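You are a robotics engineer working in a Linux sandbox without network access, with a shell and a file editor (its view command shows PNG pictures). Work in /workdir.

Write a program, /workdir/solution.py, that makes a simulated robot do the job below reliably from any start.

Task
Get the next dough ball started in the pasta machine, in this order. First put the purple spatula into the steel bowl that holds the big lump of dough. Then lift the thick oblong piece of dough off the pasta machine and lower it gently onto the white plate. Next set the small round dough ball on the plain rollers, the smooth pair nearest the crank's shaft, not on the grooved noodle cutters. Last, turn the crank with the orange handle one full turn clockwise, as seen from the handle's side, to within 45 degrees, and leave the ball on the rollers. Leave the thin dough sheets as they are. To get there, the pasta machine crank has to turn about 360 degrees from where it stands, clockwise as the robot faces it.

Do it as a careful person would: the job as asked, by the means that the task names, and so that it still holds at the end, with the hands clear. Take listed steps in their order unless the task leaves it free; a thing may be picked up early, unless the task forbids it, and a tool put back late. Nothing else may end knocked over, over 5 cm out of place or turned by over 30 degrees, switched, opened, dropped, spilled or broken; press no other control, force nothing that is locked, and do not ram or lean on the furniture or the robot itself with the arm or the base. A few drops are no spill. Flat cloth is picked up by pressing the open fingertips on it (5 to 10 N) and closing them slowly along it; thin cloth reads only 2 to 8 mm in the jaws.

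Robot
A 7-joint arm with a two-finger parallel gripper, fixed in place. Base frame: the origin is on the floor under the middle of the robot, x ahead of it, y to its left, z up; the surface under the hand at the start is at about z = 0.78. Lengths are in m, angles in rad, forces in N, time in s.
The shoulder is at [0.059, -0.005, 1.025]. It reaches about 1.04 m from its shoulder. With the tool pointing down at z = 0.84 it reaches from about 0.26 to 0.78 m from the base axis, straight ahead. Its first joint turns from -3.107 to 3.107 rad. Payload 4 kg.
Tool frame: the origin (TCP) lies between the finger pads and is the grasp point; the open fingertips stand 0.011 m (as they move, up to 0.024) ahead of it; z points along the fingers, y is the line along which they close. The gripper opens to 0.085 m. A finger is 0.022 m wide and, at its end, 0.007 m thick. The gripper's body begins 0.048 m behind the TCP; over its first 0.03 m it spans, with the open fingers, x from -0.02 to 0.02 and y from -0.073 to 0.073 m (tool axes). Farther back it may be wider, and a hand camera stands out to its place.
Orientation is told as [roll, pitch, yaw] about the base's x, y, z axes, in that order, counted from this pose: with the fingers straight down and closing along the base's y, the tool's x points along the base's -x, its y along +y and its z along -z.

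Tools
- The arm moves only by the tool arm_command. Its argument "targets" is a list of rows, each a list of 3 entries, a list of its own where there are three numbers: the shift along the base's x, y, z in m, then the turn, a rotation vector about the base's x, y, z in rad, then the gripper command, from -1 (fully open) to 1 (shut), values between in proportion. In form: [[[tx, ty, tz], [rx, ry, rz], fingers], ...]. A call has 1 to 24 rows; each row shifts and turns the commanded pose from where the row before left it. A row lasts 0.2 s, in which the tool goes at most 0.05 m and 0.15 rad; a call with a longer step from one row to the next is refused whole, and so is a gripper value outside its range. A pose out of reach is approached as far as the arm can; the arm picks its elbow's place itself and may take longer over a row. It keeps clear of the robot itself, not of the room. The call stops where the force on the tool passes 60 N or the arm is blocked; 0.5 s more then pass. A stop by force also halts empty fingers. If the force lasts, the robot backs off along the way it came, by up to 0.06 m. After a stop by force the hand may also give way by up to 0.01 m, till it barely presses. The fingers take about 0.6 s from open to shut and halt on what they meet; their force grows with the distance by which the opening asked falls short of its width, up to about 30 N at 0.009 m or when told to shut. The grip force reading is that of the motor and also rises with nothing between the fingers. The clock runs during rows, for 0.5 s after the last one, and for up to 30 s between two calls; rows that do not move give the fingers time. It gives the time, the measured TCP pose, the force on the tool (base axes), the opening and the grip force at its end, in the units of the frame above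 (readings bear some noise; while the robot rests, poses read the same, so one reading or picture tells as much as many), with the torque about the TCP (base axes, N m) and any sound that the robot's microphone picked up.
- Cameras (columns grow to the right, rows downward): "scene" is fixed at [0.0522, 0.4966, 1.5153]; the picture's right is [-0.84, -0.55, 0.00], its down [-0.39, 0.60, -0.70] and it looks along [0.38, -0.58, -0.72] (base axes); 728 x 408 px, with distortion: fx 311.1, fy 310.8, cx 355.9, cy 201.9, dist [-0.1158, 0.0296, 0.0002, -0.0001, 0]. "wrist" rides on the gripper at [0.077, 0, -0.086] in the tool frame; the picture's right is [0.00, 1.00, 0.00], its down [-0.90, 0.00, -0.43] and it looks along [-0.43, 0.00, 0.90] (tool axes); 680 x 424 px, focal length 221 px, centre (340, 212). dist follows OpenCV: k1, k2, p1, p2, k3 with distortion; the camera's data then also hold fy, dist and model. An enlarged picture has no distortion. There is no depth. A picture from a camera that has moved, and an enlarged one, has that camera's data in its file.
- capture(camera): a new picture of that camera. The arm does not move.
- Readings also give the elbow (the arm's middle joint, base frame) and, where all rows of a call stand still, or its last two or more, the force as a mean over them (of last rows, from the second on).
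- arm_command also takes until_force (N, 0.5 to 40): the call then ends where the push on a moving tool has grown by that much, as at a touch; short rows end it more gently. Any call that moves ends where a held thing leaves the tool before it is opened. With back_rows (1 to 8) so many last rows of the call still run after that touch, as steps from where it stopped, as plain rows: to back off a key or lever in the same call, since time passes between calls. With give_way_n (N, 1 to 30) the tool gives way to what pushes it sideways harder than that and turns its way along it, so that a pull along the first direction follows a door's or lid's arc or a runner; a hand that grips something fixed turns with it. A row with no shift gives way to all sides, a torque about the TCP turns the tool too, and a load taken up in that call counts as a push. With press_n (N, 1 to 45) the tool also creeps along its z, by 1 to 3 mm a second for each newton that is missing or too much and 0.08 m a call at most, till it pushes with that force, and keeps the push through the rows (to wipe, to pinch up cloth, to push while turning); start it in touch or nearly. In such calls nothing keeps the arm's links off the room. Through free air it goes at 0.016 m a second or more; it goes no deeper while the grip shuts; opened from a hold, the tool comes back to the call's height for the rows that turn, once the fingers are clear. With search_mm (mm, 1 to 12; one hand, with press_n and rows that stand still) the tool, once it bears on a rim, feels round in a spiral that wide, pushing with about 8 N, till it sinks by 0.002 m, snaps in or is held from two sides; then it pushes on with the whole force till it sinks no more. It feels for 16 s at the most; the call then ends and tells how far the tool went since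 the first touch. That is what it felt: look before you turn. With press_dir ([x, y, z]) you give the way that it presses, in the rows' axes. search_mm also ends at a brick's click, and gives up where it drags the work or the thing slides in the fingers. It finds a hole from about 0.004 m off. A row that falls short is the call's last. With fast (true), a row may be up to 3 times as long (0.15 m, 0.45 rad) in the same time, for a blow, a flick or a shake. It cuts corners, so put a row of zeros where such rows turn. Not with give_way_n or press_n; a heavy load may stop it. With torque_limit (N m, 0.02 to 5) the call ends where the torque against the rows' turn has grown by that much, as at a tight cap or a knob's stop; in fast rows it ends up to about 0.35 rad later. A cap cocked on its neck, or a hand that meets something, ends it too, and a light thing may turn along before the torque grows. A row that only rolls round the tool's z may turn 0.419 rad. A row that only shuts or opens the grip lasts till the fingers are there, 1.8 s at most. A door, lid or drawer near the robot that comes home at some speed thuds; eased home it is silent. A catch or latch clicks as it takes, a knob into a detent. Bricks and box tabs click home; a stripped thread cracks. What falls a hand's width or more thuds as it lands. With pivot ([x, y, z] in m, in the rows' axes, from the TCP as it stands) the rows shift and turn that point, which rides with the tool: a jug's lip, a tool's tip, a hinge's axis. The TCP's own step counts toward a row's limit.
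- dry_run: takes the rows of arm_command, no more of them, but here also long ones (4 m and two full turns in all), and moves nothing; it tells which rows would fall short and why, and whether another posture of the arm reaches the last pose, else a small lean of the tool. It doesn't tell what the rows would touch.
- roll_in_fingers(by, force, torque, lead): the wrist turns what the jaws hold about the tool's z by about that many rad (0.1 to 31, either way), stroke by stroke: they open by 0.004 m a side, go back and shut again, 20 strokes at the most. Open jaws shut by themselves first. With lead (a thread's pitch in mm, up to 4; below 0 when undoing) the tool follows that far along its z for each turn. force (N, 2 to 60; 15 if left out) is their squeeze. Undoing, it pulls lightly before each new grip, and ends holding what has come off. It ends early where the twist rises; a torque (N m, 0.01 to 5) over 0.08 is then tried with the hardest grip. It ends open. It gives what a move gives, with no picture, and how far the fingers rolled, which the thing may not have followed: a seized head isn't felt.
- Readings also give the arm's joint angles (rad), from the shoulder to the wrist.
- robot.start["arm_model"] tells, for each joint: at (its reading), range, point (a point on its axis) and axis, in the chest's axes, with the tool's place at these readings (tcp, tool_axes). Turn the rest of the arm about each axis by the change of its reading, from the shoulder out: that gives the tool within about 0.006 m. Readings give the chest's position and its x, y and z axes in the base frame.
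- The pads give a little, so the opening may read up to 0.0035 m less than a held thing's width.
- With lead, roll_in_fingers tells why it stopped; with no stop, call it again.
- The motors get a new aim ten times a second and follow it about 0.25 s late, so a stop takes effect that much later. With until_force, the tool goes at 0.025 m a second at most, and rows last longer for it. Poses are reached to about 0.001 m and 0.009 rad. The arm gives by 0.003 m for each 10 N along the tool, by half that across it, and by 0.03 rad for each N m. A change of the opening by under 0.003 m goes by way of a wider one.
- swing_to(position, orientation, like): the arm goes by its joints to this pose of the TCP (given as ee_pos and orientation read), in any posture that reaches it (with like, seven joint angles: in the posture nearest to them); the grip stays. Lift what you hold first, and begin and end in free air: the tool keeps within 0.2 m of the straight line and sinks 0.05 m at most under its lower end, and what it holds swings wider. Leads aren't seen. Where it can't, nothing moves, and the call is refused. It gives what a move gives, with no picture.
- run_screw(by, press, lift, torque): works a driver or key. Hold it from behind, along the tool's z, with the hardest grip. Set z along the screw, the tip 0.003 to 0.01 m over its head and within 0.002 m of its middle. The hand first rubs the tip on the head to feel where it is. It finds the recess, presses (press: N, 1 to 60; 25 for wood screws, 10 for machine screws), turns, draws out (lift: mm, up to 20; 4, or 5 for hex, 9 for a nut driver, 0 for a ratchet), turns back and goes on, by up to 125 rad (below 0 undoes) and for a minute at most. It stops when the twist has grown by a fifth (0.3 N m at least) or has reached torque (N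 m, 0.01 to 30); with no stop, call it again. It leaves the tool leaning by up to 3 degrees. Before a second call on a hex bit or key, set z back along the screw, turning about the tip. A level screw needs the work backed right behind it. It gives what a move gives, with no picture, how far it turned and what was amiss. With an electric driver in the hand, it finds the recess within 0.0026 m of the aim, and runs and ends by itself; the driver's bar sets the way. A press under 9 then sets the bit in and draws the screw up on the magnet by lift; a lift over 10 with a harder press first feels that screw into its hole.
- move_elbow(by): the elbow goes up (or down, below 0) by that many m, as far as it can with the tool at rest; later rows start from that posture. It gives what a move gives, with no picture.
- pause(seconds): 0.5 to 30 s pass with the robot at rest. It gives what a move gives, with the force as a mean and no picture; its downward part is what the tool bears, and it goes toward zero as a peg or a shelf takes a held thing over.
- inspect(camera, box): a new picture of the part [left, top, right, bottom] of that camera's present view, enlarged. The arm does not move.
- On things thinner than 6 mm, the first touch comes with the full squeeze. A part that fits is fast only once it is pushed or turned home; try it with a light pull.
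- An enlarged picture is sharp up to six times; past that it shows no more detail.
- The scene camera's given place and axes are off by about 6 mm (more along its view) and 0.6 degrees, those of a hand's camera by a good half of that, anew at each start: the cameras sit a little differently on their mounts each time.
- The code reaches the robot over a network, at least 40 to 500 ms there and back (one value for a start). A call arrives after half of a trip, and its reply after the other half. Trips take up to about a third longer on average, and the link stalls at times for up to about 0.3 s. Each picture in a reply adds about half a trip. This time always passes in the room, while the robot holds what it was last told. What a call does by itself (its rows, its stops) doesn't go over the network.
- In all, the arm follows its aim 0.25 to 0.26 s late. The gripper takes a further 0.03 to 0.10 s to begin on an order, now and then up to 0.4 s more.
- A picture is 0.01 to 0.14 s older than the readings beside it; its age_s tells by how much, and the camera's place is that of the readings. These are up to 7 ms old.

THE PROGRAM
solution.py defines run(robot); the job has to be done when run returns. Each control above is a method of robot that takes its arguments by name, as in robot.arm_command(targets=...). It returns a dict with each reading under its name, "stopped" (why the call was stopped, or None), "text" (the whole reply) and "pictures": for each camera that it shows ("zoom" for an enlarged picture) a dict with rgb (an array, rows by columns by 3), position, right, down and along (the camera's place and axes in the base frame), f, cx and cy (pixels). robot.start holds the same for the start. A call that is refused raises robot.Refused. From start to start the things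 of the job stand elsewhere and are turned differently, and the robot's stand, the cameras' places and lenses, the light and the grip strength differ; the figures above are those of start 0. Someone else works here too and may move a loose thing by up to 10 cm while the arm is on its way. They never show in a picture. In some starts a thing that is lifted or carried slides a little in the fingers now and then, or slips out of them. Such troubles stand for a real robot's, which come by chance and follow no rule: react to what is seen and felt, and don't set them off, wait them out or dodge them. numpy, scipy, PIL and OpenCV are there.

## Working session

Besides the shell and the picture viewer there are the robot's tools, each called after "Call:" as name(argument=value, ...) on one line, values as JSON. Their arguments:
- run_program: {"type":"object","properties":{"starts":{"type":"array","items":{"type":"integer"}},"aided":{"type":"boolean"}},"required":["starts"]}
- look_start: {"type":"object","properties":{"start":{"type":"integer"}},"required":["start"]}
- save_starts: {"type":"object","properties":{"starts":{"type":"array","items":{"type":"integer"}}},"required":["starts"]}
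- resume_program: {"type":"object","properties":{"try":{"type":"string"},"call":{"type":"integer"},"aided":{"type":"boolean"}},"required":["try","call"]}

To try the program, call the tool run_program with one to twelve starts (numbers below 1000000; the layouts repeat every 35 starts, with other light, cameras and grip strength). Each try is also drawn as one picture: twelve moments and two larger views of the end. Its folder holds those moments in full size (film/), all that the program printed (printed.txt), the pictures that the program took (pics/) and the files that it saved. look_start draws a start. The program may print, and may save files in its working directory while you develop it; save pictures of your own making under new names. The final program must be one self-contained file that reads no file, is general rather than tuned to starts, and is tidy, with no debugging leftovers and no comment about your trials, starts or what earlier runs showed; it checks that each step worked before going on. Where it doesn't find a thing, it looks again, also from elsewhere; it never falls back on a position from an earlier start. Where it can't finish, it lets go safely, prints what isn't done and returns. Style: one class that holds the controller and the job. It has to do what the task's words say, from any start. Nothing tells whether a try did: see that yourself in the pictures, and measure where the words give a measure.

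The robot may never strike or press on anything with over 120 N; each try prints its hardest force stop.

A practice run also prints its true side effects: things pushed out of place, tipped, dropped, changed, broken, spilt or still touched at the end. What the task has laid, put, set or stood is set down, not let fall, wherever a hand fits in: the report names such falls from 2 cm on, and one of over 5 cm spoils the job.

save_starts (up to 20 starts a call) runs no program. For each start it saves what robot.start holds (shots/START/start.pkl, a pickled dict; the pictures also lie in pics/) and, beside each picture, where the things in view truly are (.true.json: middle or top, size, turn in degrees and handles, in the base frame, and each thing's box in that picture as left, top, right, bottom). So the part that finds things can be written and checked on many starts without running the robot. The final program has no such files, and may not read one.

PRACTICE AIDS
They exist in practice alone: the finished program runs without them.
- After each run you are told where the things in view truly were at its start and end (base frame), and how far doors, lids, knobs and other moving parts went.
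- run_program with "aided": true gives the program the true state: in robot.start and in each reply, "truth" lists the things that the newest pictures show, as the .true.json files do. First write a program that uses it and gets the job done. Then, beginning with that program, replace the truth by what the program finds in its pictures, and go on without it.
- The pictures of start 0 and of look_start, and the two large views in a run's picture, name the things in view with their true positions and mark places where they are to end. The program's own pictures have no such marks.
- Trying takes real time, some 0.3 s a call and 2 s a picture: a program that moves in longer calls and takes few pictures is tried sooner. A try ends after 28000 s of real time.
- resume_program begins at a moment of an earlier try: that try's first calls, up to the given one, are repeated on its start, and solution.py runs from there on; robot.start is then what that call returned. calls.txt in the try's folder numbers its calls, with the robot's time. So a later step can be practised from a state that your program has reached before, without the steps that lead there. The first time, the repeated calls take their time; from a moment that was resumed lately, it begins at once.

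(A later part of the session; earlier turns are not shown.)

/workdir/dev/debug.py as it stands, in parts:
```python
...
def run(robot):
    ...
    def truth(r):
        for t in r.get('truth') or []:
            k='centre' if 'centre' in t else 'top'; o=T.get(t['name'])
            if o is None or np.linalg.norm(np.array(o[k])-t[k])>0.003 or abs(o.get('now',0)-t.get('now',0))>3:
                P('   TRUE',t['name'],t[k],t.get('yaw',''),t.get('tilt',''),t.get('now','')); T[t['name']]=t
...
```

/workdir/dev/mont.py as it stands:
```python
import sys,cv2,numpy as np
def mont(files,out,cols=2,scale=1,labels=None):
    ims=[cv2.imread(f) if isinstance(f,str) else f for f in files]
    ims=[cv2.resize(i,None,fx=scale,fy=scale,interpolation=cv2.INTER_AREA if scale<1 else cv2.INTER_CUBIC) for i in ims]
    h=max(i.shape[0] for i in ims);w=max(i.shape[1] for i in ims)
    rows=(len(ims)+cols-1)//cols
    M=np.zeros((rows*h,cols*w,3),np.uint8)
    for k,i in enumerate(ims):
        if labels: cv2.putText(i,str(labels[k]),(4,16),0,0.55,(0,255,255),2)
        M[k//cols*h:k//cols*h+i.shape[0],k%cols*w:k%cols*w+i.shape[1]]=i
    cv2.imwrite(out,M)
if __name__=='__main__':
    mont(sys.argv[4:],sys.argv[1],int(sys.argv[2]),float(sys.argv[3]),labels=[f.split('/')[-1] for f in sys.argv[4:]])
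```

Call:
run_program(starts=[0,1,5,9], aided=true)

```text
start 0: the program ran to its end; ended at 266 s after 156 calls; force stops 0; side effects: none; picture: runs/010_start0/film.png
truly, at the start (base frame, m): purple spatula middle [0.599, -0.142, 0.784], turned 69.0 degrees; floury dough bowl middle [0.646, 0.18, 0.827], turned 153.0 degrees; flattened dough piece middle [0.532, -0.397, 0.901]; side plate middle [0.329, 0.061, 0.79], turned -25.0 degrees; dough ball middle [0.864, 0.057, 0.795]; pasta machine rollers top [0.566, -0.384, 0.893], turned -93.0 degrees; pasta machine crank middle [0.503, -0.345, 0.871], turned to -0.0 degrees (shut 0.0, open 360.0)
truly, at the end (base frame, m): purple spatula middle [0.593, 0.224, 0.87], turned 90.0 degrees; floury dough bowl middle [0.646, 0.18, 0.827], turned 153.0 degrees; flattened dough piece middle [0.327, 0.071, 0.792]; side plate middle [0.329, 0.061, 0.79], turned -25.0 degrees; dough ball middle [0.569, -0.386, 0.912]; pasta machine rollers top [0.566, -0.384, 0.893], turned -93.0 degrees; pasta machine crank middle [0.503, -0.345, 0.873], turned to 363.7 degrees (shut 0.0, open 360.0); plain roller middle [0.566, -0.398, 0.88], turned to 363.7 degrees (shut 0.0, open 360.0); dough sheet middle [0.676, -0.135, 0.782]; left wide noodle roller middle [0.563, -0.45, 0.887], turned to 0.0 degrees (shut 0.0, open 360.0); dough sheet middle [0.74, -0.136, 0.782]; right wide noodle roller middle [0.562, -0.467, 0.887], turned to 0.0 degrees (shut 0.0, open 360.0); left fine noodle roller middle [0.561, -0.485, 0.887], turned to 0.0 degrees (shut 0.0, open 360.0); right fine noodle roller middle [0.56, -0.502, 0.887], turned to 0.0 degrees (shut 0.0, open 360.0); dough lump middle [0.657, 0.166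, 0.827]; dough sheet middle [0.804, -0.126, 0.782]
truly, parts that move: pasta machine crank turns from 0 (shut) to 360 (open) degrees: -0 at the start, -0.3 to 363.7 on the way, 363.7 at the end; plain roller turns from 0 (shut) to 360 (open) degrees: -0 at the start, -0.3 to 363.7 on the way, 363.7 at the end; left wide noodle roller turns from 0 (shut) to 360 (open) degrees: 0 at the start, 0 to 0 on the way, 0 at the end; right wide noodle roller turns from 0 (shut) to 360 (open) degrees: 0 at the start, 0 to 0 on the way, 0 at the end; thickness dial turns from 0 (shut) to 270 (open) degrees: 45 at the start, 45 to 45 on the way, 45 at the end; left fine noodle roller turns from 0 (shut) to 360 (open) degrees: 0 at the start, 0 to 0 on the way, 0 at the end; right fine noodle roller turns from 0 (shut) to 360 (open) degrees: 0 at the start, 0 to 0 on the way, 0 at the end
The job is done.

start 1: the program ran to its end; ended at 343 s after 268 calls; force stops 0; side effects: none; picture: runs/010_start1/film.png
truly, at the start (base frame, m): purple spatula middle [0.193, -0.389, 0.784], turned 132.0 degrees; floury dough bowl middle [0.455, -0.322, 0.827], turned -137.0 degrees; flattened dough piece middle [0.06, -0.692, 0.901]; side plate middle [0.221, -0.185, 0.79], turned -45.0 degrees; dough ball middle [0.616, -0.606, 0.795]; pasta machine rollers top [0.094, -0.707, 0.893], turned -138.0 degrees; pasta machine crank middle [0.077, -0.635, 0.871], turned to -0.0 degrees (shut 0.0, open 360.0); dough lump middle [0.472, -0.317, 0.827]
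truly, at the end (base frame, m): purple spatula middle [0.485, -0.385, 0.878], turned -8.0 degrees; floury dough bowl middle [0.455, -0.322, 0.827], turned -137.0 degrees; flattened dough piece middle [0.06, -0.692, 0.901]; side plate middle [0.221, -0.185, 0.79], turned -45.0 degrees; dough ball middle [0.616, -0.606, 0.795]; pasta machine rollers top [0.094, -0.707, 0.893], turned -138.0 degrees; pasta machine crank middle [0.077, -0.635, 0.871], turned to -0.0 degrees (shut 0.0, open 360.0); dough lump middle [0.473, -0.315, 0.827]; dough sheet middle [0.347, -0.608, 0.782]; dough sheet middle [0.392, -0.654, 0.782]; plain roller middle [0.083, -0.717, 0.88], turned to -0.0 degrees (shut 0.0, open 360.0)
truly, parts that move: pasta machine crank turns from 0 (shut) to 360 (open) degrees: -0 at the start, -0 to -0 on the way, -0 at the end; plain roller turns from 0 (shut) to 360 (open) degrees: -0 at the start, -0 to -0 on the way, -0 at the end; right wide noodle roller turns from 0 (shut) to 360 (open) degrees: 0 at the start, 0 to 0 on the way, 0 at the end; left fine noodle roller turns from 0 (shut) to 360 (open) degrees: 0 at the start, 0 to 0 on the way, 0 at the end; right fine noodle roller turns from 0 (shut) to 360 (open) degrees: 0 at the start, 0 to 0 on the way, 0 at the end; thickness dial turns from 0 (shut) to 270 (open) degrees: 45 at the start, 45 to 45 on the way, 45 at the end; left wide noodle roller turns from 0 (shut) to 360 (open) degrees: 0 at the start, 0 to 0 on the way, 0 at the end
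Starting over: the bowl is not made out.
Starting over: the bowl is not made out.
Starting over: the bowl is not made out.
Starting over: the spatula is nowhere to be seen.
Not done: put the spatula into the bowl; lay the oblong piece on the plate; set the ball on the plain rollers; turn the crank; leave the ball on the rollers.

start 5: the program ran to its end; ended at 367 s after 268 calls; force stops 0; side effects: dough sheet was pushed out of place; picture: runs/010_start5/film.png
truly, at the start (base frame, m): purple spatula middle [0.583, -0.112, 0.787], turned 118.0 degrees; floury dough bowl middle [0.608, 0.208, 0.827], turned -90.0 degrees; flattened dough piece middle [0.532, -0.397, 0.901]; side plate middle [0.283, -0.082, 0.79], turned 4.0 degrees; dough ball middle [0.864, 0.057, 0.795]; pasta machine rollers top [0.566, -0.384, 0.893], turned -93.0 degrees; pasta machine crank middle [0.503, -0.345, 0.871], turned to -0.0 degrees (shut 0.0, open 360.0); dough lump middle [0.616, 0.224, 0.827]; dough sheet middle [0.675, -0.135, 0.783]
truly, at the end (base frame, m): purple spatula middle [0.663, 0.204, 0.881], turned 38.0 degrees; floury dough bowl middle [0.609, 0.208, 0.827], turned -90.0 degrees; flattened dough piece middle [0.532, -0.397, 0.901]; side plate middle [0.283, -0.082, 0.79], turned 4.0 degrees; dough ball middle [0.864, 0.057, 0.795]; pasta machine rollers top [0.566, -0.384, 0.893], turned -93.0 degrees; pasta machine crank middle [0.503, -0.345, 0.871], turned to -0.0 degrees (shut 0.0, open 360.0); dough sheet middle [0.631, -0.16, 0.782]; plain roller middle [0.566, -0.398, 0.88], turned to -0.0 degrees (shut 0.0, open 360.0); dough sheet middle [0.74, -0.136, 0.782]; thickness dial middle [0.668, -0.386, 0.88], turned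 to 45.0 degrees (shut 0.0, open 270.0); right wide noodle roller middle [0.562, -0.467, 0.887], turned to 0.0 degrees (shut 0.0, open 360.0); dough lump middle [0.615, 0.226, 0.827]; dough sheet middle [0.804, -0.126, 0.782]; left fine noodle roller middle [0.561, -0.485, 0.887], turned to 0.0 degrees (shut 0.0, open 360.0)
truly, parts that move: pasta machine crank turns from 0 (shut) to 360 (open) degrees: -0 at the start, -0 to -0 on the way, -0 at the end; plain roller turns from 0 (shut) to 360 (open) degrees: -0 at the start, -0 to -0 on the way, -0 at the end; thickness dial turns from 0 (shut) to 270 (open) degrees: 45 at the start, 45 to 45 on the way, 45 at the end; left wide noodle roller turns from 0 (shut) to 360 (open) degrees: 0 at the start, 0 to 0 on the way, 0 at the end; right wide noodle roller turns from 0 (shut) to 360 (open) degrees: 0 at the start, 0 to 0 on the way, 0 at the end; left fine noodle roller turns from 0 (shut) to 360 (open) degrees: 0 at the start, 0 to 0 on the way, 0 at the end; right fine noodle roller turns from 0 (shut) to 360 (open) degrees: 0 at the start, 0 to 0 on the way, 0 at the end
Starting over: a place that the job needs is out of reach.
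Starting over: the bowl is not made out.
Starting over: the bowl is not made out.
Starting over: the bowl is not made out.
Starting over: the spatula has left the fingers.
Not done: put the spatula into the bowl; lay the oblong piece on the plate; set the ball on the plain rollers; turn the crank; leave the ball on the rollers.

start 9: the program ran to its end; ended at 146 s after 94 calls; force stops 0; side effects: spatula was dropped, not set down; purple spatula was let fall 15 cm into its place; picture: runs/010_start9/film.png
truly, at the start (base frame, m): purple spatula middle [0.531, -0.138, 0.784], turned -168.0 degrees; floury dough bowl middle [0.732, 0.158, 0.827], turned -161.0 degrees; flattened dough piece middle [0.582, -0.397, 0.901]; side plate middle [0.395, 0.092, 0.79], turned -81.0 degrees; dough ball middle [0.914, 0.057, 0.795]; pasta machine rollers top [0.616, -0.384, 0.893], turned -93.0 degrees; pasta machine crank middle [0.553, -0.345, 0.871], turned to -0.0 degrees (shut 0.0, open 360.0); plain roller middle [0.616, -0.398, 0.88], turned to -0.0 degrees (shut 0.0, open 360.0); left wide noodle roller middle [0.613, -0.45, 0.887], turned to 0.0 degrees (shut 0.0, open 360.0); right wide noodle roller middle [0.612, -0.467, 0.887], turned to 0.0 degrees (shut 0.0, open 360.0); dough sheet middle [0.726, -0.135, 0.782]; thickness dial middle [0.718, -0.386, 0.88], turned to 45.0 degrees (shut 0.0, open 270.0); left fine noodle roller middle [0.611, -0.485, 0.887], turned to 0.0 degrees (shut 0.0, open 360.0)
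truly, at the end (base frame, m): purple spatula middle [0.617, 0.035, 0.785], turned -43.0 degrees; floury dough bowl middle [0.739, 0.168, 0.827], turned -163.0 degrees; side plate middle [0.395, 0.092, 0.79], turned -81.0 degrees; dough ball middle [0.914, 0.057, 0.795]; pasta machine crank middle [0.553, -0.345, 0.871], turned to -0.0 degrees (shut 0.0, open 360.0); dough lump middle [0.756, 0.165, 0.827]; dough sheet middle [0.726, -0.135, 0.782]; dough sheet middle [0.79, -0.136, 0.782]; dough sheet middle [0.854, -0.126, 0.782]
truly, parts that move: pasta machine crank turns from 0 (shut) to 360 (open) degrees: -0 at the start, -0 to -0 on the way, -0 at the end; plain roller turns from 0 (shut) to 360 (open) degrees: -0 at the start, -0 to -0 on the way, -0 at the end; left wide noodle roller turns from 0 (shut) to 360 (open) degrees: 0 at the start, 0 to 0 on the way, 0 at the end; right wide noodle roller turns from 0 (shut) to 360 (open) degrees: 0 at the start, 0 to 0 on the way, 0 at the end; thickness dial turns from 0 (shut) to 270 (open) degrees: 45 at the start, 45 to 45 on the way, 45 at the end; left fine noodle roller turns from 0 (shut) to 360 (open) degrees: 0 at the start, 0 to 0 on the way, 0 at the end; right fine noodle roller turns from 0 (shut) to 360 (open) degrees: 0 at the start, 0 to 0 on the way, 0 at the end
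Starting over: stopped in row 8: the held thing left the tool; the commanded pose is now the measured one.
Starting over: stopped in row 22: the held thing left the tool; the commanded pose is now the measured one.
Starting over: the arm fell short of its aim.
Stopping: the arm fell short of its aim.
Not done: put the spatula into the bowl; lay the oblong piece on the plate; set the ball on the plain rollers; turn the crank; leave the ball on the rollers.
```

```bash
cd /workdir; cut -c1-190 runs/010_start0/log.txt | grep -v "TRUE.*\(roller\|dial\)" | head -120
```

```text
  0   0.0    TRUE purple spatula [0.599, -0.142, 0.784] 69.0 0 
  0   0.0    TRUE floury dough bowl [0.646, 0.18, 0.827] 153.0 0 
  0   0.0    TRUE flattened dough piece [0.532, -0.397, 0.901]   
  0   0.0    TRUE side plate [0.329, 0.061, 0.79] -25.0 0 
  0   0.0    TRUE dough ball [0.864, 0.057, 0.795]   
  0   0.0    TRUE pasta machine crank [0.503, -0.345, 0.871]   -0.0
  0   0.0 > survey
  1   9.4      TRUE dough sheet [0.676, -0.135, 0.782]   
  1   9.4      TRUE dough sheet [0.74, -0.136, 0.782]   
  2   9.4      TRUE dough sheet [0.676, -0.135, 0.782]   
  2   9.4      TRUE dough sheet [0.74, -0.136, 0.782]   
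  3  12.3      TRUE baking powder lid [0.75, -0.435, 0.884] 100.0 0 
  3  12.3      TRUE dough sheet [0.676, -0.135, 0.782]   
  5  15.6      TRUE dough sheet [0.74, -0.136, 0.782]   
  5  15.6      TRUE dough lump [0.657, 0.166, 0.827]   
  5  15.6      TRUE dough sheet [0.804, -0.126, 0.782]   
  6  15.6      TRUE dough sheet [0.676, -0.135, 0.782]   
  6  15.6      TRUE dough sheet [0.74, -0.136, 0.782]   
  6  15.6      TRUE dough sheet [0.804, -0.126, 0.782]   
  7  19.1      TRUE dough sheet [0.676, -0.135, 0.782]   
 10  21.8   = calibrate None (([ 2.5542,  3.9073,  2.0598, -2.7395,  3.4875, -1.0428]), 0.7808, -0.04)
 10  21.8   = find_spatula ([ 0.5988 -0.1409  0.7855] [ 0.363   0.9313 -0.0284]) 
 10  21.8   = find_plate [0.3289 0.0614 0.7998] 0.88
 10  21.8   = find_bowl [0.6472 0.1799 0.8738] 0.71
 10  21.8   = find_ball [0.8627 0.0594 0.7968] 0.77
 10  21.8   = find_handle [ 0.3408 -0.2798  0.8476] [-0.9995  0.0329  0.    ] 0.014 
 10  21.8   > locate_machine
 14  30.4     = find_handle [ 0.3449 -0.2785  0.8507] [-0.9989  0.0471  0.    ] 0.018 
 15  33.7        TRUE baking powder tub [0.75, -0.435, 0.835] 100.0 0 
 15  33.7        TRUE clear flour bag [0.803, -0.478, 0.854]   
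 15  33.7        TRUE blue plastic basin [0.814, -0.436, 0.829] -90.0 0 
 15  33.7        TRUE tapioca flour [0.816, -0.462, 0.829]   
 18  35.9     = fit_machine ([ 0.5682 -0.3839  0.8798] -0.0494) [0.59 0.62 0.5 ]
 22  41.0     = fit_machine ([ 0.5682 -0.3839  0.8794] -0.0491) [0.62 0.65 0.48]
 22  41.0   = locate_machine None (([ 0.568 , -0.3839,  0.8794]), (-2.81), ([-0.228 ,  0.0943, -0.0288]))
 22  41.0 > move_spatula
 22  41.0   > locate_bowl
 23  46.0        TRUE dough sheet [0.74, -0.136, 0.782]   
 23  46.0        TRUE dough sheet [0.804, -0.126, 0.782]   
 24  46.0        TRUE dough sheet [0.676, -0.135, 0.782]   
 24  46.0        TRUE dough sheet [0.74, -0.136, 0.782]   
 24  46.0        TRUE dough sheet [0.804, -0.126, 0.782]   
 25  48.2        TRUE dough sheet [0.676, -0.135, 0.782]   
 25  48.2        TRUE dough sheet [0.74, -0.136, 0.782]   
 25  48.2        TRUE dough sheet [0.804, -0.126, 0.782]   
 25  48.2        TRUE rested dough strip [0.856, 0.432, 0.791]   
 26  48.2        TRUE dough sheet [0.676, -0.135, 0.782]   
 26  48.2        TRUE dough sheet [0.74, -0.136, 0.782]   
 26  48.2        TRUE dough sheet [0.804, -0.126, 0.782]   
 27  49.7        TRUE dough sheet [0.676, -0.135, 0.782]   
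 27  49.7        TRUE rested dough strip [0.867, 0.47, 0.791]   
 27  49.7        TRUE bamboo tray [0.73, 0.572, 0.796] -90.0 0 
 28  49.7        TRUE rested dough strip [0.856, 0.432, 0.791]   
 28  49.7        TRUE rested dough strip [0.867, 0.47, 0.791]   
 28  49.7     = find_bowl [0.6467 0.1802 0.8738] 0.56
 28  49.7     = find_bowl [0.6464 0.1796 0.8738] 0.58
 28  49.7   = locate_bowl <(117, 117)> 
 28  49.7   > locate_spatula
 29  54.4        TRUE dough sheet [0.74, -0.136, 0.782]   
 29  54.4        TRUE dough sheet [0.804, -0.126, 0.782]   
 30  54.4        TRUE dough sheet [0.676, -0.135, 0.782]   
 30  54.4        TRUE dough sheet [0.74, -0.136, 0.782]   
 30  54.4        TRUE dough sheet [0.804, -0.126, 0.782]   
 31  56.1        TRUE dough sheet [0.676, -0.135, 0.782]   
 31  56.1        TRUE dough sheet [0.74, -0.136, 0.782]   
 31  56.1        TRUE dough sheet [0.804, -0.126, 0.782]   
 32  56.1        TRUE dough sheet [0.676, -0.135, 0.782]   
 32  56.1        TRUE dough sheet [0.74, -0.136, 0.782]   
 32  56.1        TRUE dough sheet [0.804, -0.126, 0.782]   
 32  56.1     = find_spatula ([ 0.5982 -0.1422  0.7858] [ 0.3591  0.9333 -0.0054]) 
 32  56.1   = locate_spatula ([ 0.5982 -0.1422  0.7858] [ 0.3591  0.9333 -0.0054]) 
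 32  56.1   = roomiest ([ 0.6    -0.1376  0.8059] <(3, 3)>) [1.2 0. ]
 32  56.1   = spatula_rest ([0.5964 0.2246 0.8733] [0.     0.9922 0.1247]) 
 33  59.4      TRUE dough sheet [0.676, -0.135, 0.782]   
 33  59.4      TRUE dough sheet [0.74, -0.136, 0.782]   
 33  59.4      TRUE dough sheet [0.804, -0.126, 0.782]   
 33  59.4      TRUE pepper packet [0.813, -0.376, 0.82]   
 34  61.1      TRUE dough sheet [0.676, -0.135, 0.782]   
 34  61.1      TRUE dough sheet [0.74, -0.136, 0.782]   
 34  61.1      TRUE dough sheet [0.804, -0.126, 0.782]   
 35  62.1      TRUE dough sheet [0.676, -0.135, 0.782]   
 35  62.1      TRUE dough sheet [0.74, -0.136, 0.782]   
 35  62.1      TRUE dough sheet [0.804, -0.126, 0.782]   
 36  62.1      TRUE dough sheet [0.676, -0.135, 0.782]   
 36  62.1      TRUE dough sheet [0.74, -0.136, 0.782]   
 36  62.1      TRUE dough sheet [0.804, -0.126, 0.782]   
 37  65.0      CALL arm_command 4 [ 0.5996 -0.1365  0.8054] F [-0.4, 0.4, 0.6] w 0.0452  
 37  65.0      TRUE dough sheet [0.676, -0.135, 0.782]   
 37  65.0      TRUE dough sheet [0.74, -0.136, 0.782]   
 37  65.0      TRUE dough sheet [0.804, -0.126, 0.782]   
 38  66.5      TRUE dough sheet [0.676, -0.135, 0.782]   
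 38  66.5      TRUE dough sheet [0.74, -0.136, 0.782]   
 38  66.5      TRUE dough sheet [0.804, -0.126, 0.782]   
 38  66.5   = take None (([ 0.5994, -0.1365,  0.8056]), 0.0194, 30.3, [-0.279, 0.829, -0.056, 1.41, 0.058, 0.904, 1.412])
 39  68.0      TRUE purple spatula [0.597, -0.143, 0.8] 69.0 0 
 39  68.0      TRUE dough sheet [0.676, -0.135, 0.782]   
 39  68.0      TRUE dough sheet [0.74, -0.136, 0.782]   
 39  68.0      TRUE dough sheet [0.804, -0.126, 0.782]   
 40  70.4      TRUE purple spatula [0.6, -0.143, 0.941] 69.0 0 
 40  70.4      TRUE dough sheet [0.676, -0.135, 0.782]   
 40  70.4      TRUE dough sheet [0.74, -0.136, 0.782]   
 40  70.4      TRUE dough sheet [0.804, -0.126, 0.782]   
 41  73.7      TRUE purple spatula [0.596, 0.228, 0.945] 90.0 7 
 41  73.7      TRUE rested dough strip [0.856, 0.432, 0.791]   
 41  73.7      TRUE rested dough strip [0.867, 0.47, 0.791]   
 41  73.7      TRUE rested dough strip [0.852, 0.508, 0.791]   
 41  73.7      TRUE dough sheet [0.676, -0.135, 0.782]   
 41  73.7      TRUE dough sheet [0.74, -0.136, 0.782]   
 41  73.7      TRUE rested dough strip [0.863, 0.546, 0.791]   
 42  73.7      TRUE rested dough strip [0.856, 0.432, 0.791]   
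 42  73.7      TRUE rested dough strip [0.867, 0.47, 0.791]   
 42  73.7      TRUE rested dough strip [0.852, 0.508, 0.791]   
 42  73.7      TRUE dough sheet [0.676, -0.135, 0.782]   
 42  73.7      TRUE dough sheet [0.74, -0.136, 0.782]   
 42  73.7      TRUE rested dough strip [0.863, 0.546, 0.791]   
 42  73.7   = find_bowl [0.6463 0.1794 0.8738] 0.48
 43  79.6      CALL arm_command 2.5 [0.5944 0.2272 0.8946] F [-0.4, -0.3, -0.2] w 0.0194  
 43  79.6      TRUE purple spatula [0.595, 0.224, 0.872] 90.0 7 
 43  79.6      TRUE rested dough strip [0.856, 0.432, 0.791]   
 43  79.6      TRUE rested dough strip [0.867, 0.47, 0.791]   
```

```bash
cd /workdir && for s in 1 9; do echo == $s; cut -c1-200 runs/010_start$s/log.txt | grep -v "TRUE.*\(roller\|dial\)" | sed -n '/> move_spatula/,$p' | head -62; done
```

```text
== 1
 22  37.8 > move_spatula
 22  37.8   > locate_bowl
 23  41.4        TRUE dough sheet [0.392, -0.654, 0.782]   
 23  41.4        TRUE dough sheet [0.444, -0.693, 0.782]   
 24  41.4        TRUE dough sheet [0.347, -0.608, 0.782]   
 24  41.4        TRUE dough sheet [0.392, -0.654, 0.782]   
 24  41.4        TRUE dough sheet [0.444, -0.693, 0.782]   
 25  43.3        TRUE dough sheet [0.347, -0.608, 0.782]   
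 25  43.3        TRUE dough sheet [0.392, -0.654, 0.782]   
 26  43.3        TRUE dough sheet [0.347, -0.608, 0.782]   
 26  43.3        TRUE dough sheet [0.392, -0.654, 0.782]   
 27  44.5        TRUE dough sheet [0.347, -0.608, 0.782]   
 28  44.5     = find_bowl [ 0.4556 -0.3239  0.8744] 0.47
 28  44.5     = find_bowl [ 0.4561 -0.3247  0.8744] 0.51
 28  44.5   = locate_bowl <(117, 117)> 
 28  44.5   > locate_spatula
 32  50.3     = find_spatula ([ 0.1922 -0.3881  0.7855] [-0.6763  0.7366 -0.0071]) 
 32  50.3   = locate_spatula ([ 0.1922 -0.3881  0.7855] [-0.6763  0.7366 -0.0071]) 
 32  50.3   = roomiest ([ 0.1888 -0.3844  0.8065] <(3, 3)>) [2.31 0.  ]
 32  50.3   = spatula_rest ([ 0.4905 -0.3826  0.8703] [ 0.9612 -0.1912  0.1987]) 
 33  58.0      TRUE dough sheet [0.392, -0.654, 0.782]   
 33  58.0      TRUE dough sheet [0.444, -0.693, 0.782]   
 34  58.8      TRUE dough sheet [0.347, -0.608, 0.782]   
 34  58.8      TRUE dough sheet [0.392, -0.654, 0.782]   
 34  58.8      TRUE dough sheet [0.444, -0.693, 0.782]   
 35  60.3      TRUE dough sheet [0.347, -0.608, 0.782]   
 35  60.3      TRUE dough sheet [0.392, -0.654, 0.782]   
 35  60.3      TRUE dough sheet [0.444, -0.693, 0.782]   
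 36  61.1      TRUE dough sheet [0.347, -0.608, 0.782]   
 36  61.1      TRUE dough sheet [0.392, -0.654, 0.782]   
 36  61.1      TRUE dough sheet [0.444, -0.693, 0.782]   
 37  61.9      TRUE dough sheet [0.347, -0.608, 0.782]   
 37  61.9      TRUE dough sheet [0.392, -0.654, 0.782]   
 37  61.9      TRUE dough sheet [0.444, -0.693, 0.782]   
 38  61.9      TRUE dough sheet [0.347, -0.608, 0.782]   
 38  61.9      TRUE dough sheet [0.392, -0.654, 0.782]   
 38  61.9      TRUE dough sheet [0.444, -0.693, 0.782]   
 39  64.4      CALL arm_command 4 [ 0.1887 -0.3844  0.8072] F [-0.1, -0.2, 0.3] w 0.045  
 39  64.4      TRUE dough sheet [0.347, -0.608, 0.782]   
 39  64.4      TRUE dough sheet [0.392, -0.654, 0.782]   
 39  64.4      TRUE dough sheet [0.444, -0.693, 0.782]   
 40  65.6      TRUE dough sheet [0.347, -0.608, 0.782]   
 40  65.6      TRUE dough sheet [0.392, -0.654, 0.782]   
 40  65.6      TRUE dough sheet [0.444, -0.693, 0.782]   
 40  65.6   = take None (([ 0.1887, -0.3844,  0.8074]), 0.02, 27.1, [1.525, -0.618, 2.702, 1.984, 0.435, 0.63, -3.081])
 41  67.0      TRUE purple spatula [0.193, -0.389, 0.798] 132.0 0 
 41  67.0      TRUE dough sheet [0.347, -0.608, 0.782]   
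 41  67.0      TRUE dough sheet [0.392, -0.654, 0.782]   
 41  67.0      TRUE dough sheet [0.444, -0.693, 0.782]   
 42  69.2      TRUE purple spatula [0.192, -0.388, 0.939] 132.0 0 
 42  69.2      TRUE dough sheet [0.347, -0.608, 0.782]   
 42  69.2      TRUE dough sheet [0.392, -0.654, 0.782]   
 42  69.2      TRUE dough sheet [0.444, -0.693, 0.782]   
 43  74.6      TRUE purple spatula [0.396, -0.377, 0.939] -80.0 8 
 43  74.6      TRUE dough sheet [0.347, -0.608, 0.782]   
 43  74.6      TRUE dough sheet [0.392, -0.654, 0.782]   
 43  74.6      TRUE dough sheet [0.444, -0.693, 0.782]   
 44  77.4      TRUE purple spatula [0.49, -0.381, 0.938] -12.0 11 
 44  77.4      TRUE dough sheet [0.347, -0.608, 0.782]   
 44  77.4      TRUE dough sheet [0.392, -0.654, 0.782]   
 44  77.4      TRUE dough sheet [0.444, -0.693, 0.782]   
 44  77.4      TRUE rested dough strip [0.875, -0.335, 0.791]   
== 9
 22  37.7 > move_spatula
 22  37.7   > locate_bowl
 23  41.7        TRUE dough sheet [0.79, -0.136, 0.782]   
 23  41.7        TRUE dough sheet [0.854, -0.126, 0.782]   
 24  41.7        TRUE dough sheet [0.726, -0.135, 0.782]   
 24  41.7        TRUE dough sheet [0.79, -0.136, 0.782]   
 24  41.7        TRUE dough sheet [0.854, -0.126, 0.782]   
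 25  43.0        TRUE dough sheet [0.726, -0.135, 0.782]   
 25  43.0        TRUE dough sheet [0.79, -0.136, 0.782]   
 25  43.0        TRUE dough sheet [0.854, -0.126, 0.782]   
 25  43.0        TRUE rested dough strip [0.906, 0.432, 0.791]   
 26  43.0        TRUE dough sheet [0.726, -0.135, 0.782]   
 26  43.0        TRUE dough sheet [0.79, -0.136, 0.782]   
 26  43.0        TRUE dough sheet [0.854, -0.126, 0.782]   
 27  44.3        TRUE dough sheet [0.726, -0.135, 0.782]   
 27  44.3        TRUE dough sheet [0.79, -0.136, 0.782]   
 27  44.3        TRUE rested dough strip [0.917, 0.47, 0.791]   
 28  44.3        TRUE rested dough strip [0.906, 0.432, 0.791]   
 28  44.3        TRUE dough sheet [0.726, -0.135, 0.782]   
 28  44.3        TRUE dough sheet [0.79, -0.136, 0.782]   
 28  44.3        TRUE rested dough strip [0.917, 0.47, 0.791]   
 28  44.3     = find_bowl [0.7327 0.1572 0.874 ] 0.57
 28  44.3     = find_bowl [0.7329 0.1571 0.874 ] 0.54
 28  44.3   = locate_bowl <(117, 117)> 
 28  44.3   > locate_spatula
 29  49.4        TRUE dough sheet [0.726, -0.135, 0.782]   
 29  49.4        TRUE dough sheet [0.79, -0.136, 0.782]   
 30  49.4        TRUE dough sheet [0.726, -0.135, 0.782]   
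 30  49.4        TRUE dough sheet [0.79, -0.136, 0.782]   
 31  50.8        TRUE dough sheet [0.726, -0.135, 0.782]   
 31  50.8        TRUE dough sheet [0.79, -0.136, 0.782]   
 32  50.8        TRUE dough sheet [0.726, -0.135, 0.782]   
 32  50.8        TRUE dough sheet [0.79, -0.136, 0.782]   
 32  50.8     = find_spatula ([ 0.5307 -0.1382  0.7859] [-0.9784 -0.2065 -0.0038]) 
 32  50.8   = locate_spatula ([ 0.5307 -0.1382  0.7859] [-0.9784 -0.2065 -0.0038]) 
 32  50.8   = roomiest ([ 0.5258 -0.1392  0.8062] <(3, 3)>) [-2.93  0.  ]
 32  50.8   = spatula_rest ([0.6929 0.1921 0.8764] [0.     0.9801 0.1987]) 
 33  57.3      TRUE dough sheet [0.726, -0.135, 0.782]   
 33  57.3      TRUE dough sheet [0.79, -0.136, 0.782]   
 33  57.3      TRUE dough sheet [0.854, -0.126, 0.782]   
 34  58.9      TRUE dough sheet [0.726, -0.135, 0.782]   
 34  58.9      TRUE dough sheet [0.79, -0.136, 0.782]   
 34  58.9      TRUE dough sheet [0.854, -0.126, 0.782]   
 35  61.2      TRUE dough sheet [0.726, -0.135, 0.782]   
 35  61.2      TRUE dough sheet [0.79, -0.136, 0.782]   
 35  61.2      TRUE dough sheet [0.854, -0.126, 0.782]   
 36  62.8      TRUE dough sheet [0.726, -0.135, 0.782]   
 36  62.8      TRUE dough sheet [0.79, -0.136, 0.782]   
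 36  62.8      TRUE dough sheet [0.854, -0.126, 0.782]   
 37  63.6      TRUE dough sheet [0.726, -0.135, 0.782]   
 37  63.6      TRUE dough sheet [0.79, -0.136, 0.782]   
 37  63.6      TRUE dough sheet [0.854, -0.126, 0.782]   
 38  63.6      TRUE dough sheet [0.726, -0.135, 0.782]   
 38  63.6      TRUE dough sheet [0.79, -0.136, 0.782]   
 38  63.6      TRUE dough sheet [0.854, -0.126, 0.782]   
 39  66.2      CALL arm_command 4 [ 0.5253 -0.1412  0.8066] F [0.3, 0.2, -0.2] w 0.0454  
 39  66.2      TRUE dough sheet [0.726, -0.135, 0.782]   
 39  66.2      TRUE dough sheet [0.79, -0.136, 0.782]   
 39  66.2      TRUE dough sheet [0.854, -0.126, 0.782]   
 40  67.7      TRUE dough sheet [0.726, -0.135, 0.782]   
 40  67.7      TRUE dough sheet [0.79, -0.136, 0.782]   
 40  67.7      TRUE dough sheet [0.854, -0.126, 0.782]   
```

```bash
cd /workdir && sed -i "s/            k='centre' if 'centre' in t else 'top'; o=T.get(t\['name'\])/            if t['name'] not in ('purple spatula','floury dough bowl','flattened dough piece','side plate','dough ball','pasta machine crank'): continue\n&/" dev/debug.py && cat > dev/lg.sh <<'E'
#!/bin/bash
# lg.sh rundir from-call to-call
grep -v "TRUE.*\(roller\|dial\|sheet\|strip\|lump\|tray\|packet\|tub\|lid\|bag\|basin\|flour \)" /workdir/runs/$1/log.txt | awk -v a=${2:-0} -v b=${3:-9999} '$1>=a && $1<=b' | sed 's/  */ /g; s/\[ /[/g; s/the commanded pose is now the measured one//' | cut -c1-170
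E
chmod +x dev/lg.sh; dev/lg.sh 010_start0 43 | grep -v "> locate\|= locate\|roomiest" | head -70; echo; dev/lg.sh 010_start1 44 62; echo; dev/lg.sh 010_start9 40 70; cat runs/010_start9/calls.txt | sed -n 40,48p
```

```text
 43 79.6 CALL arm_command 2.5 [0.5944 0.2272 0.8946] F [-0.4, -0.3, -0.2] w 0.0194 
 43 79.6 TRUE purple spatula [0.595, 0.224, 0.872] 90.0 7 
 44 80.8 CALL arm_command 2.5 [0.5943 0.2272 0.8941] F [0.0, 0.1, -0.1] w 0.0194 ommanded pose now lies on the row's line, as far along as the tool got 
 47 84.8 = release None (([0.5963, 0.2187, 0.9596]), 0.0317, 0.0, [0.204, 0.689, -0.234, 1.171, 0.037, 1.243, 1.178])
 47 84.8 > spatula_in_bowl
 51 89.4 = find_bowl [0.646 0.1797 0.8738] 0.67
 51 89.4 = find_spatula ([0.5923 0.2225 0.8738] [0.006 0.9752 0.2214]) 
 51 89.4 = spatula_in_bowl True 
 51 89.4 > move_piece
 55 94.7 = piece_on_guide -0.0370 
 55 94.7 > pinch_piece_on_guide
 59 103.2 CALL arm_command 3 [0.5317 -0.3944 0.9221] F [0.2, 0.3, 1.0] w 0.034 ommanded pose now lies on the row's line, as far along as the tool got 
 60 104.8 CALL arm_command [0.5332 -0.3916 0.9229] F [0.9, 4.6, 2.6] w 0.0116 
 60 104.8 TRUE flattened dough piece [0.534, -0.395, 0.902] 
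 60 104.8 = take None (([0.5332, -0.3916, 0.9229]), 0.0116, 4.6, [-0.316, 0.709, 0.387, 1.346, 0.091, 0.918, 0.503])
 61 106.5 TRUE flattened dough piece [0.535, -0.403, 0.912] 
 62 108.2 TRUE flattened dough piece [0.535, -0.403, 0.95] 
 63 108.2 = holds_dough True 
 64 111.9 TRUE flattened dough piece [0.544, -0.139, 0.938] 
 65 114.8 TRUE flattened dough piece [0.327, 0.062, 0.936] 
 66 116.2 TRUE flattened dough piece [0.329, 0.062, 0.876] 
 67 117.1 TRUE flattened dough piece [0.329, 0.067, 0.878] 
 69 118.0 = find_plate [0.3286 0.0614 0.7998] 0.59
 70 120.5 TRUE flattened dough piece [0.329, 0.064, 0.826] 
 71 120.5 = find_plate [0.3288 0.061 0.7998] 0.48
 72 120.5 = holds_dough True 
 73 124.9 CALL arm_command 2 [0.3282 0.0614 0.8147] F [0.1, -0.3, 0.7] w 0.0104 ommanded pose now lies on the row's line, as far along as the tool got 
 73 124.9 TRUE flattened dough piece [0.328, 0.067, 0.793] 
 74 126.4 TRUE flattened dough piece [0.327, 0.071, 0.792] 
 76 129.5 = release None (([0.3285, 0.0609, 0.9597]), 0.0505, 0.2, [0.22, 0.037, -0.002, 2.129, 0.003, 0.977, 0.017])
 76 129.5 > piece_on_plate
 78 130.8 = find_plate [0.3285 0.0612 0.7998] 0.72
 78 130.8 = piece_on_plate True 
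 78 130.8 > move_ball
 82 136.2 = find_ball [0.8627 0.0595 0.7968] 0.73
 87 141.5 = find_ball [0.8622 0.0608 0.7968] 0.63
 89 145.5 CALL arm_command 3 [0.8568 0.0609 0.809 ] F [0.2, 0.2, 0.4] w 0.0603 
 90 147.1 TRUE dough ball [0.864, 0.061, 0.796] 
 90 147.1 = take None (([0.8567, 0.0607, 0.8097]), 0.0291, 3.0, [0.091, 1.18, 0.061, 0.663, -0.068, 0.944, 0.031])
 91 148.6 TRUE dough ball [0.854, 0.061, 0.822] 
 92 150.7 TRUE dough ball [0.808, 0.056, 0.944] 
 93 150.7 = holds_dough True 
 94 155.2 TRUE dough ball [0.567, -0.384, 0.953] 
 95 156.6 TRUE dough ball [0.566, -0.384, 0.927] 
 96 157.5 TRUE dough ball [0.569, -0.382, 0.93] 
 98 158.5 = holds_dough True 
 99 161.1 CALL arm_command 1.5 [0.5684 -0.3843 0.9302] F [-0.1, -0.9, 0.5] w 0.0259 ommanded pose now lies on the row's line, as far along as the tool got 
 99 161.1 TRUE dough ball [0.569, -0.383, 0.914] 
100 162.4 TRUE dough ball [0.569, -0.386, 0.912] 
101 164.1 = release None (([0.5683, -0.3826, 0.9607]), 0.0501, 0.0, [-0.726, 0.888, -0.234, 0.766, 0.182, 1.501, 2.084])
101 164.1 > ball_on_rollers
105 169.0 = find_ball [0.568 -0.381 0.9084] 0.71
105 169.0 = ball_on_rollers True 
105 169.0 > turn_crank
105 169.0 > read_crank
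109 173.0 = find_handle [0.3435 -0.2787 0.8519] [-0.9985 0.0552 0. ] 0.022 
109 173.0 = read_crank None 0.7
113 180.7 CALL arm_command 8 [0.3375 -0.2766 0.8507] F [0.0, 0.9, 0.0] w 0.0501 
115 185.2 CALL arm_command [0.3372 -0.2816 0.9153] F [-0.5, -3.8, -3.4] w 0.0221 
115 185.2 TRUE pasta machine crank [0.503, -0.345, 0.888] 44.6
119 194.0 CALL arm_command [0.3344 -0.3261 0.9606] F [-2.1, 4.2, 5.4] w 0.0222 
119 194.0 TRUE pasta machine crank [0.503, -0.357, 0.901] 89.9
123 202.6 CALL arm_command [0.3313 -0.3917 0.9562] F [-1.4, 2.8, 4.4] w 0.022 
123 202.6 TRUE pasta machine crank [0.502, -0.375, 0.9] 137.9
127 211.8 CALL arm_command [0.3283 -0.4349 0.907 ] F [-2.5, 2.2, 2.7] w 0.0222 
127 211.8 TRUE pasta machine crank [0.501, -0.387, 0.887] 183.5
131 221.9 CALL arm_command [0.3307 -0.4323 0.8447] F [4.4, 1.0, 4.4] w 0.0219 
131 221.9 TRUE pasta machine crank [0.501, -0.386, 0.871] 227.5
135 230.7 CALL arm_command [0.3324 -0.3853 0.7998] F [-1.6, 2.3, 3.4] w 0.022 
135 230.7 TRUE pasta machine crank [0.502, -0.374, 0.859] 272.5

 44 77.4 TRUE purple spatula [0.49, -0.381, 0.938] -12.0 11 
 45 77.4 = find_bowl [0.4536 -0.3246 0.8744] 0.4
 46 82.7 CALL arm_command 2.5 [0.4907 -0.3813 0.8995] F [1.0, 0.9, -1.1] w 0.0196 ommanded pose now lies on the row's line, as far along as the tool got 
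 46 82.7 TRUE purple spatula [0.489, -0.381, 0.875] -12.0 11 
 47 83.9 TRUE purple spatula [0.49, -0.383, 0.867] -14.0 27 
 49 86.3 = release None (([0.476 , -0.3803, 0.9624]), 0.0321, 0.0, [1.662, -0.955, 1.724, 1.428, 0.955, 1.332, -0.086])
 49 86.3 > spatula_in_bowl
 53 89.4 = find_bowl [0.4555 -0.3242 0.8744] 0.59
 53 89.4 = find_spatula None 
 53 89.4 = spatula_in_bowl False 
 53 89.4 > move_spatula
 53 89.4 > locate_bowl
 59 92.9 = find_bowl [0.4557 -0.3248 0.8744] 0.49
 59 92.9 = find_bowl [0.4556 -0.3241 0.8744] 0.48
 59 92.9 = locate_bowl <(117, 117)> 
 59 92.9 > locate_spatula

 40 67.7 = take None (([0.5254, -0.1413, 0.8068]), 0.02, 24.9, [0.202, 0.833, 0.826, 1.707, -0.733, 0.944, -2.018])
 41 69.1 TRUE purple spatula [0.532, -0.139, 0.799] -168.0 0 
 42 71.2 CALL arm_command [0.5258 -0.1404 0.9398] F [-0.5, -0.9, 1.0] w 0.0002 e held thing left the tool;  
 42 71.2 TRUE purple spatula [0.523, -0.136, 0.784] -171.0 0 
 42 71.2 ! move_spatula Mishap('stopped in row 8: the held thing left the tool; ')
 42 71.2 > recover
 44 73.9 = release None (([0.5253, -0.1395, 0.9683]), 0.0196, 0.1, [0.291, 0.621, 0.991, 1.503, -0.529, 1.306, -2.178])
 45 75.3 > spatula_in_bowl
 50 82.9 = find_bowl [0.7324 0.1571 0.874 ] 0.69
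 50 82.9 = find_spatula None 
 50 82.9 = spatula_in_bowl False 
 50 82.9 > move_spatula
 50 82.9 > locate_bowl
 56 86.5 = find_bowl [0.7329 0.1571 0.874 ] 0.54
 56 86.5 = find_bowl [0.7328 0.1572 0.874 ] 0.57
 56 86.5 = locate_bowl <(117, 117)> 
 56 86.5 > locate_spatula
 60 92.9 = find_spatula ([0.5219 -0.1363 0.7881] [-0.9868 -0.1609 -0.0178]) 
 60 92.9 = locate_spatula ([0.5219 -0.1363 0.7881] [-0.9868 -0.1609 -0.0178]) 
 60 92.9 = roomiest ([0.5169 -0.1371 0.8062] <(3, 3)>) [-2.98 0. ]
 60 92.9 = spatula_rest ([0.6928 0.1922 0.8763] [0. 0.9801 0.1987]) 
 67 107.7 CALL arm_command 4 [0.5169 -0.1385 0.8081] F [-0.4, -0.1, -0.4] w 0.0449 
 68 109.8 = take None (([0.5174, -0.139 , 0.8083]), 0.0195, 24.7, [0.243, 0.843, 0.899, 1.74, -0.798, 0.969, -1.995])
 69 111.2 TRUE purple spatula [0.523, -0.138, 0.799] -171.0 0 
 70 113.2 TRUE purple spatula [0.522, -0.138, 0.934] -171.0 0 
40 67.7 s arm_command
41 69.1 s arm_command
42 71.2 s arm_command
43 72.5 s arm_command
44 73.9 s arm_command
45 75.3 s arm_command
46 80.7 s arm_command
47 81.5 s arm_command
48 81.6 s inspect
```

View /workdir/runs/010_start0/film.png

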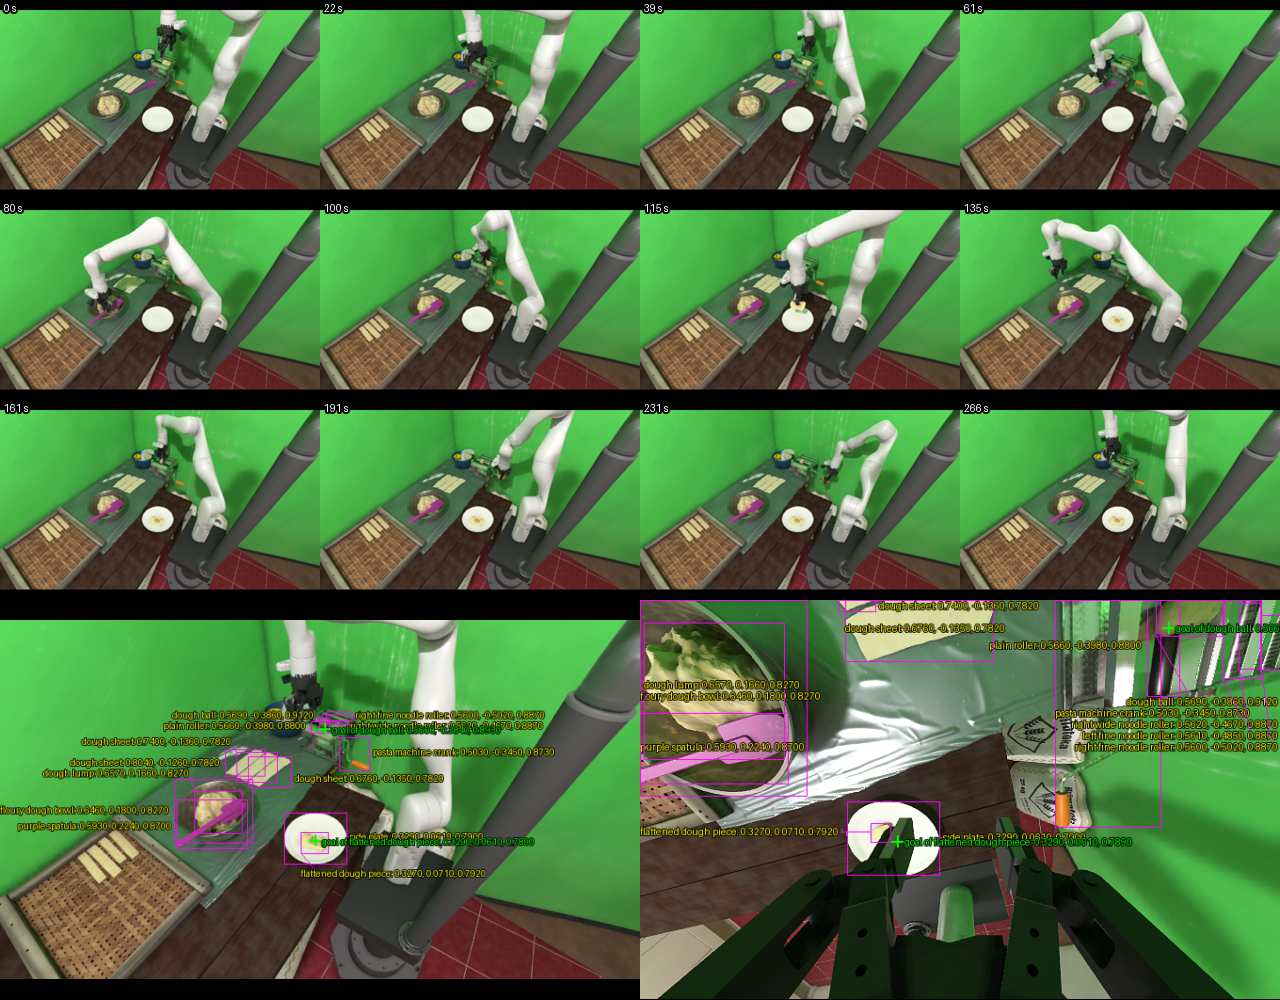

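```bash
cd /workdir && dev/lg.sh 010_start9 70 100 | head -40; echo; dev/lg.sh 010_start5 36 75 | grep -v "> locate\|= locate" | head -50; cd runs; python ../dev/mont.py ../dev/a.png 3 0.8 010_start1/pics/05[13]_zoom.png 010_start9/pics/0{38,66}_wrist.png $(ls 010_start9/pics/*.png | tail -2)
```

```text
 70 113.2 TRUE purple spatula [0.522, -0.138, 0.934] -171.0 0 
 71 118.3 CALL arm_command [0.6024 0.0246 0.9614] F [-0.1, -1.0, -0.2] w 0.0 e held thing left the tool;  
 71 118.3 TRUE purple spatula [0.617, 0.035, 0.785] -43.0 1 
 71 118.3 ! move_spatula Mishap('stopped in row 22: the held thing left the tool; ')
 71 118.3 > recover
 73 121.1 = release None (([0.6011, 0.0214, 0.9915]), 0.0199, 0.2, [0.213, 0.604, 0.431, 1.237, -0.349, 1.363, -0.524])
 74 122.5 > spatula_in_bowl
 78 126.4 = find_bowl [0.7323 0.1572 0.874 ] 0.67
 78 126.4 = find_spatula ([0.6111 0.0287 0.787 ] [0.784 -0.6208 0. ]) 
 78 126.4 = spatula_in_bowl False 
 78 126.4 > move_spatula
 78 126.4 > locate_bowl
 84 130.7 = find_bowl [0.7331 0.1573 0.874 ] 0.54
 84 130.7 = find_bowl [0.7329 0.1573 0.874 ] 0.56
 84 130.7 = locate_bowl <(117, 117)> 
 84 130.7 > locate_spatula
 88 136.1 = find_spatula ([0.6176 0.0345 0.7891] [0.7343 -0.6787 0.0109]) 
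 88 136.1 = locate_spatula ([0.6176 0.0345 0.7891] [0.7343 -0.6787 0.0109]) 
 88 136.1 = roomiest ([0.6213 0.0311 0.8062] <(3, 3)>) [-0.75 0. ]
 88 136.1 = spatula_rest ([0.6929 0.1923 0.8764] [0. 0.9801 0.1987]) 
 90 141.9 CALL arm_command [0.6233 0.0288 0.8532] F [-2.6, -2.0, 13.0] w 0.0453 
 91 142.8 CALL arm_command [0.6229 0.029 0.8524] F [-1.3, -4.1, 20.5] w 0.0453 
 92 143.7 CALL arm_command [0.6227 0.029 0.8527] F [-4.9, -8.6, 29.3] w 0.0451 
 92 143.7 ! move_spatula Mishap('the arm fell short of its aim')
 92 143.7 > recover
 93 144.9 CALL arm_command [0.6219 0.0295 0.8487] F [-5.5, -7.2, 24.3] w 0.0671 
 93 144.9 TRUE floury dough bowl [0.739, 0.166, 0.827] -161.0 0 
 94 146.3 ! release Mishap('the arm fell short of its aim')
 94 146.3 ! recover Mishap('the arm fell short of its aim')

 36 67.2 = fit_machine ([0.5674 -0.384 0.8804] -0.0486) [0.57 0.63 0.48]
 40 71.2 = fit_machine ([0.5674 -0.384 0.8797] -0.0499) [0.63 0.66 0.49]
 40 71.2 > move_spatula
 46 78.0 = find_bowl [0.6089 0.2083 0.8748] 0.54
 46 78.0 = find_bowl [0.6093 0.2081 0.8748] 0.53
 50 83.9 = find_spatula ([0.5822 -0.1127 0.7885] [-0.4693 0.8829 -0.0188]) 
 50 83.9 = roomiest ([0.5798 -0.1082 0.8069] <(3, 3)>) [2.06 0. ]
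 50 83.9 = spatula_rest ([0.6745 0.1916 0.8701] [0.8149 0.5445 0.1987]) 
 57 97.3 CALL arm_command 4 [0.5793 -0.1078 0.8059] F [-0.1, -0.9, 0.5] w 0.0453 
 58 98.6 = take None (([0.5791, -0.1081, 0.8066]), 0.0205, 31.8, [-0.34, 0.796, -0.227, 1.51, 0.213, 0.864, 2.098])
 59 100.7 TRUE purple spatula [0.581, -0.114, 0.801] 118.0 9 
 60 102.9 TRUE purple spatula [0.582, -0.112, 0.943] 118.0 9 
 61 107.2 TRUE purple spatula [0.675, 0.19, 0.944] 34.0 14 
 62 107.2 = find_bowl None 0.2
 63 108.8 TRUE purple spatula [0.575, 0.129, 1.005] 21.0 9 
 65 109.8 TRUE purple spatula [0.554, 0.186, 1.005] 21.0 9 
 67 110.9 TRUE purple spatula [0.532, 0.24, 1.005] 21.0 9 
 68 110.9 = find_bowl [0.6092 0.2083 0.8748] 0.48
 68 110.9 = find_bowl [0.6098 0.2084 0.8748] 0.48
 68 110.9 = spatula_rest ([0.675 0.1918 0.8701] [0.8149 0.5445 0.1987]) 
 69 116.0 TRUE purple spatula [0.675, 0.19, 0.944] 33.0 14 
 70 116.0 = find_bowl None 0.2
 71 117.5 TRUE purple spatula [0.574, 0.13, 1.007] 21.0 9 
 73 118.5 TRUE purple spatula [0.552, 0.186, 1.008] 21.0 5 
 75 119.6 TRUE purple spatula [0.531, 0.24, 1.006] 21.0 5 [ WARN:0@0.017] global loadsave.cpp:275 findDecoder imread_('010_start1/pics/05[13]_zoom.png'): can't open/read file: check file path/integrity
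[ WARN:0@0.018] global loadsave.cpp:275 findDecoder imread_('010_start9/pics/038_wrist.png'): can't open/read file: check file path/integrity
[ WARN:0@0.018] global loadsave.cpp:275 findDecoder imread_('010_start9/pics/066_wrist.png'): can't open/read file: check file path/integrity
Traceback (most recent call last):
  File "/workdir/runs/../dev/mont.py", line 13, in <module>
    mont(sys.argv[4:],sys.argv[1],int(sys.argv[2]),float(sys.argv[3]),labels=[f.split('/')[-1] for f in sys.argv[4:]])
    ~~~~^^^^^^^^^^^^^^^^^^^^^^^^^^^^^^^^^^^^^^^^^^^^^^^^^^^^^^^^^^^^^^^^^^^^^^^^^^^^^^^^^^^^^^^^^^^^^^^^^^^^^^^^^^^^^^
  File "/workdir/runs/../dev/mont.py", line 4, in mont
    ims=[cv2.resize(i,None,fx=scale,fy=scale,interpolation=cv2.INTER_AREA if scale<1 else cv2.INTER_CUBIC) for i in ims]
         ~~~~~~~~~~^^^^^^^^^^^^^^^^^^^^^^^^^^^^^^^^^^^^^^^^^^^^^^^^^^^^^^^^^^^^^^^^^^^^^^^^^^^^^^^^^^^^^^^
cv2.error: OpenCV(4.12.0) /io/opencv/modules/imgproc/src/resize.cpp:4208: error: (-215:Assertion failed) !ssize.empty() in function 'resize'
```

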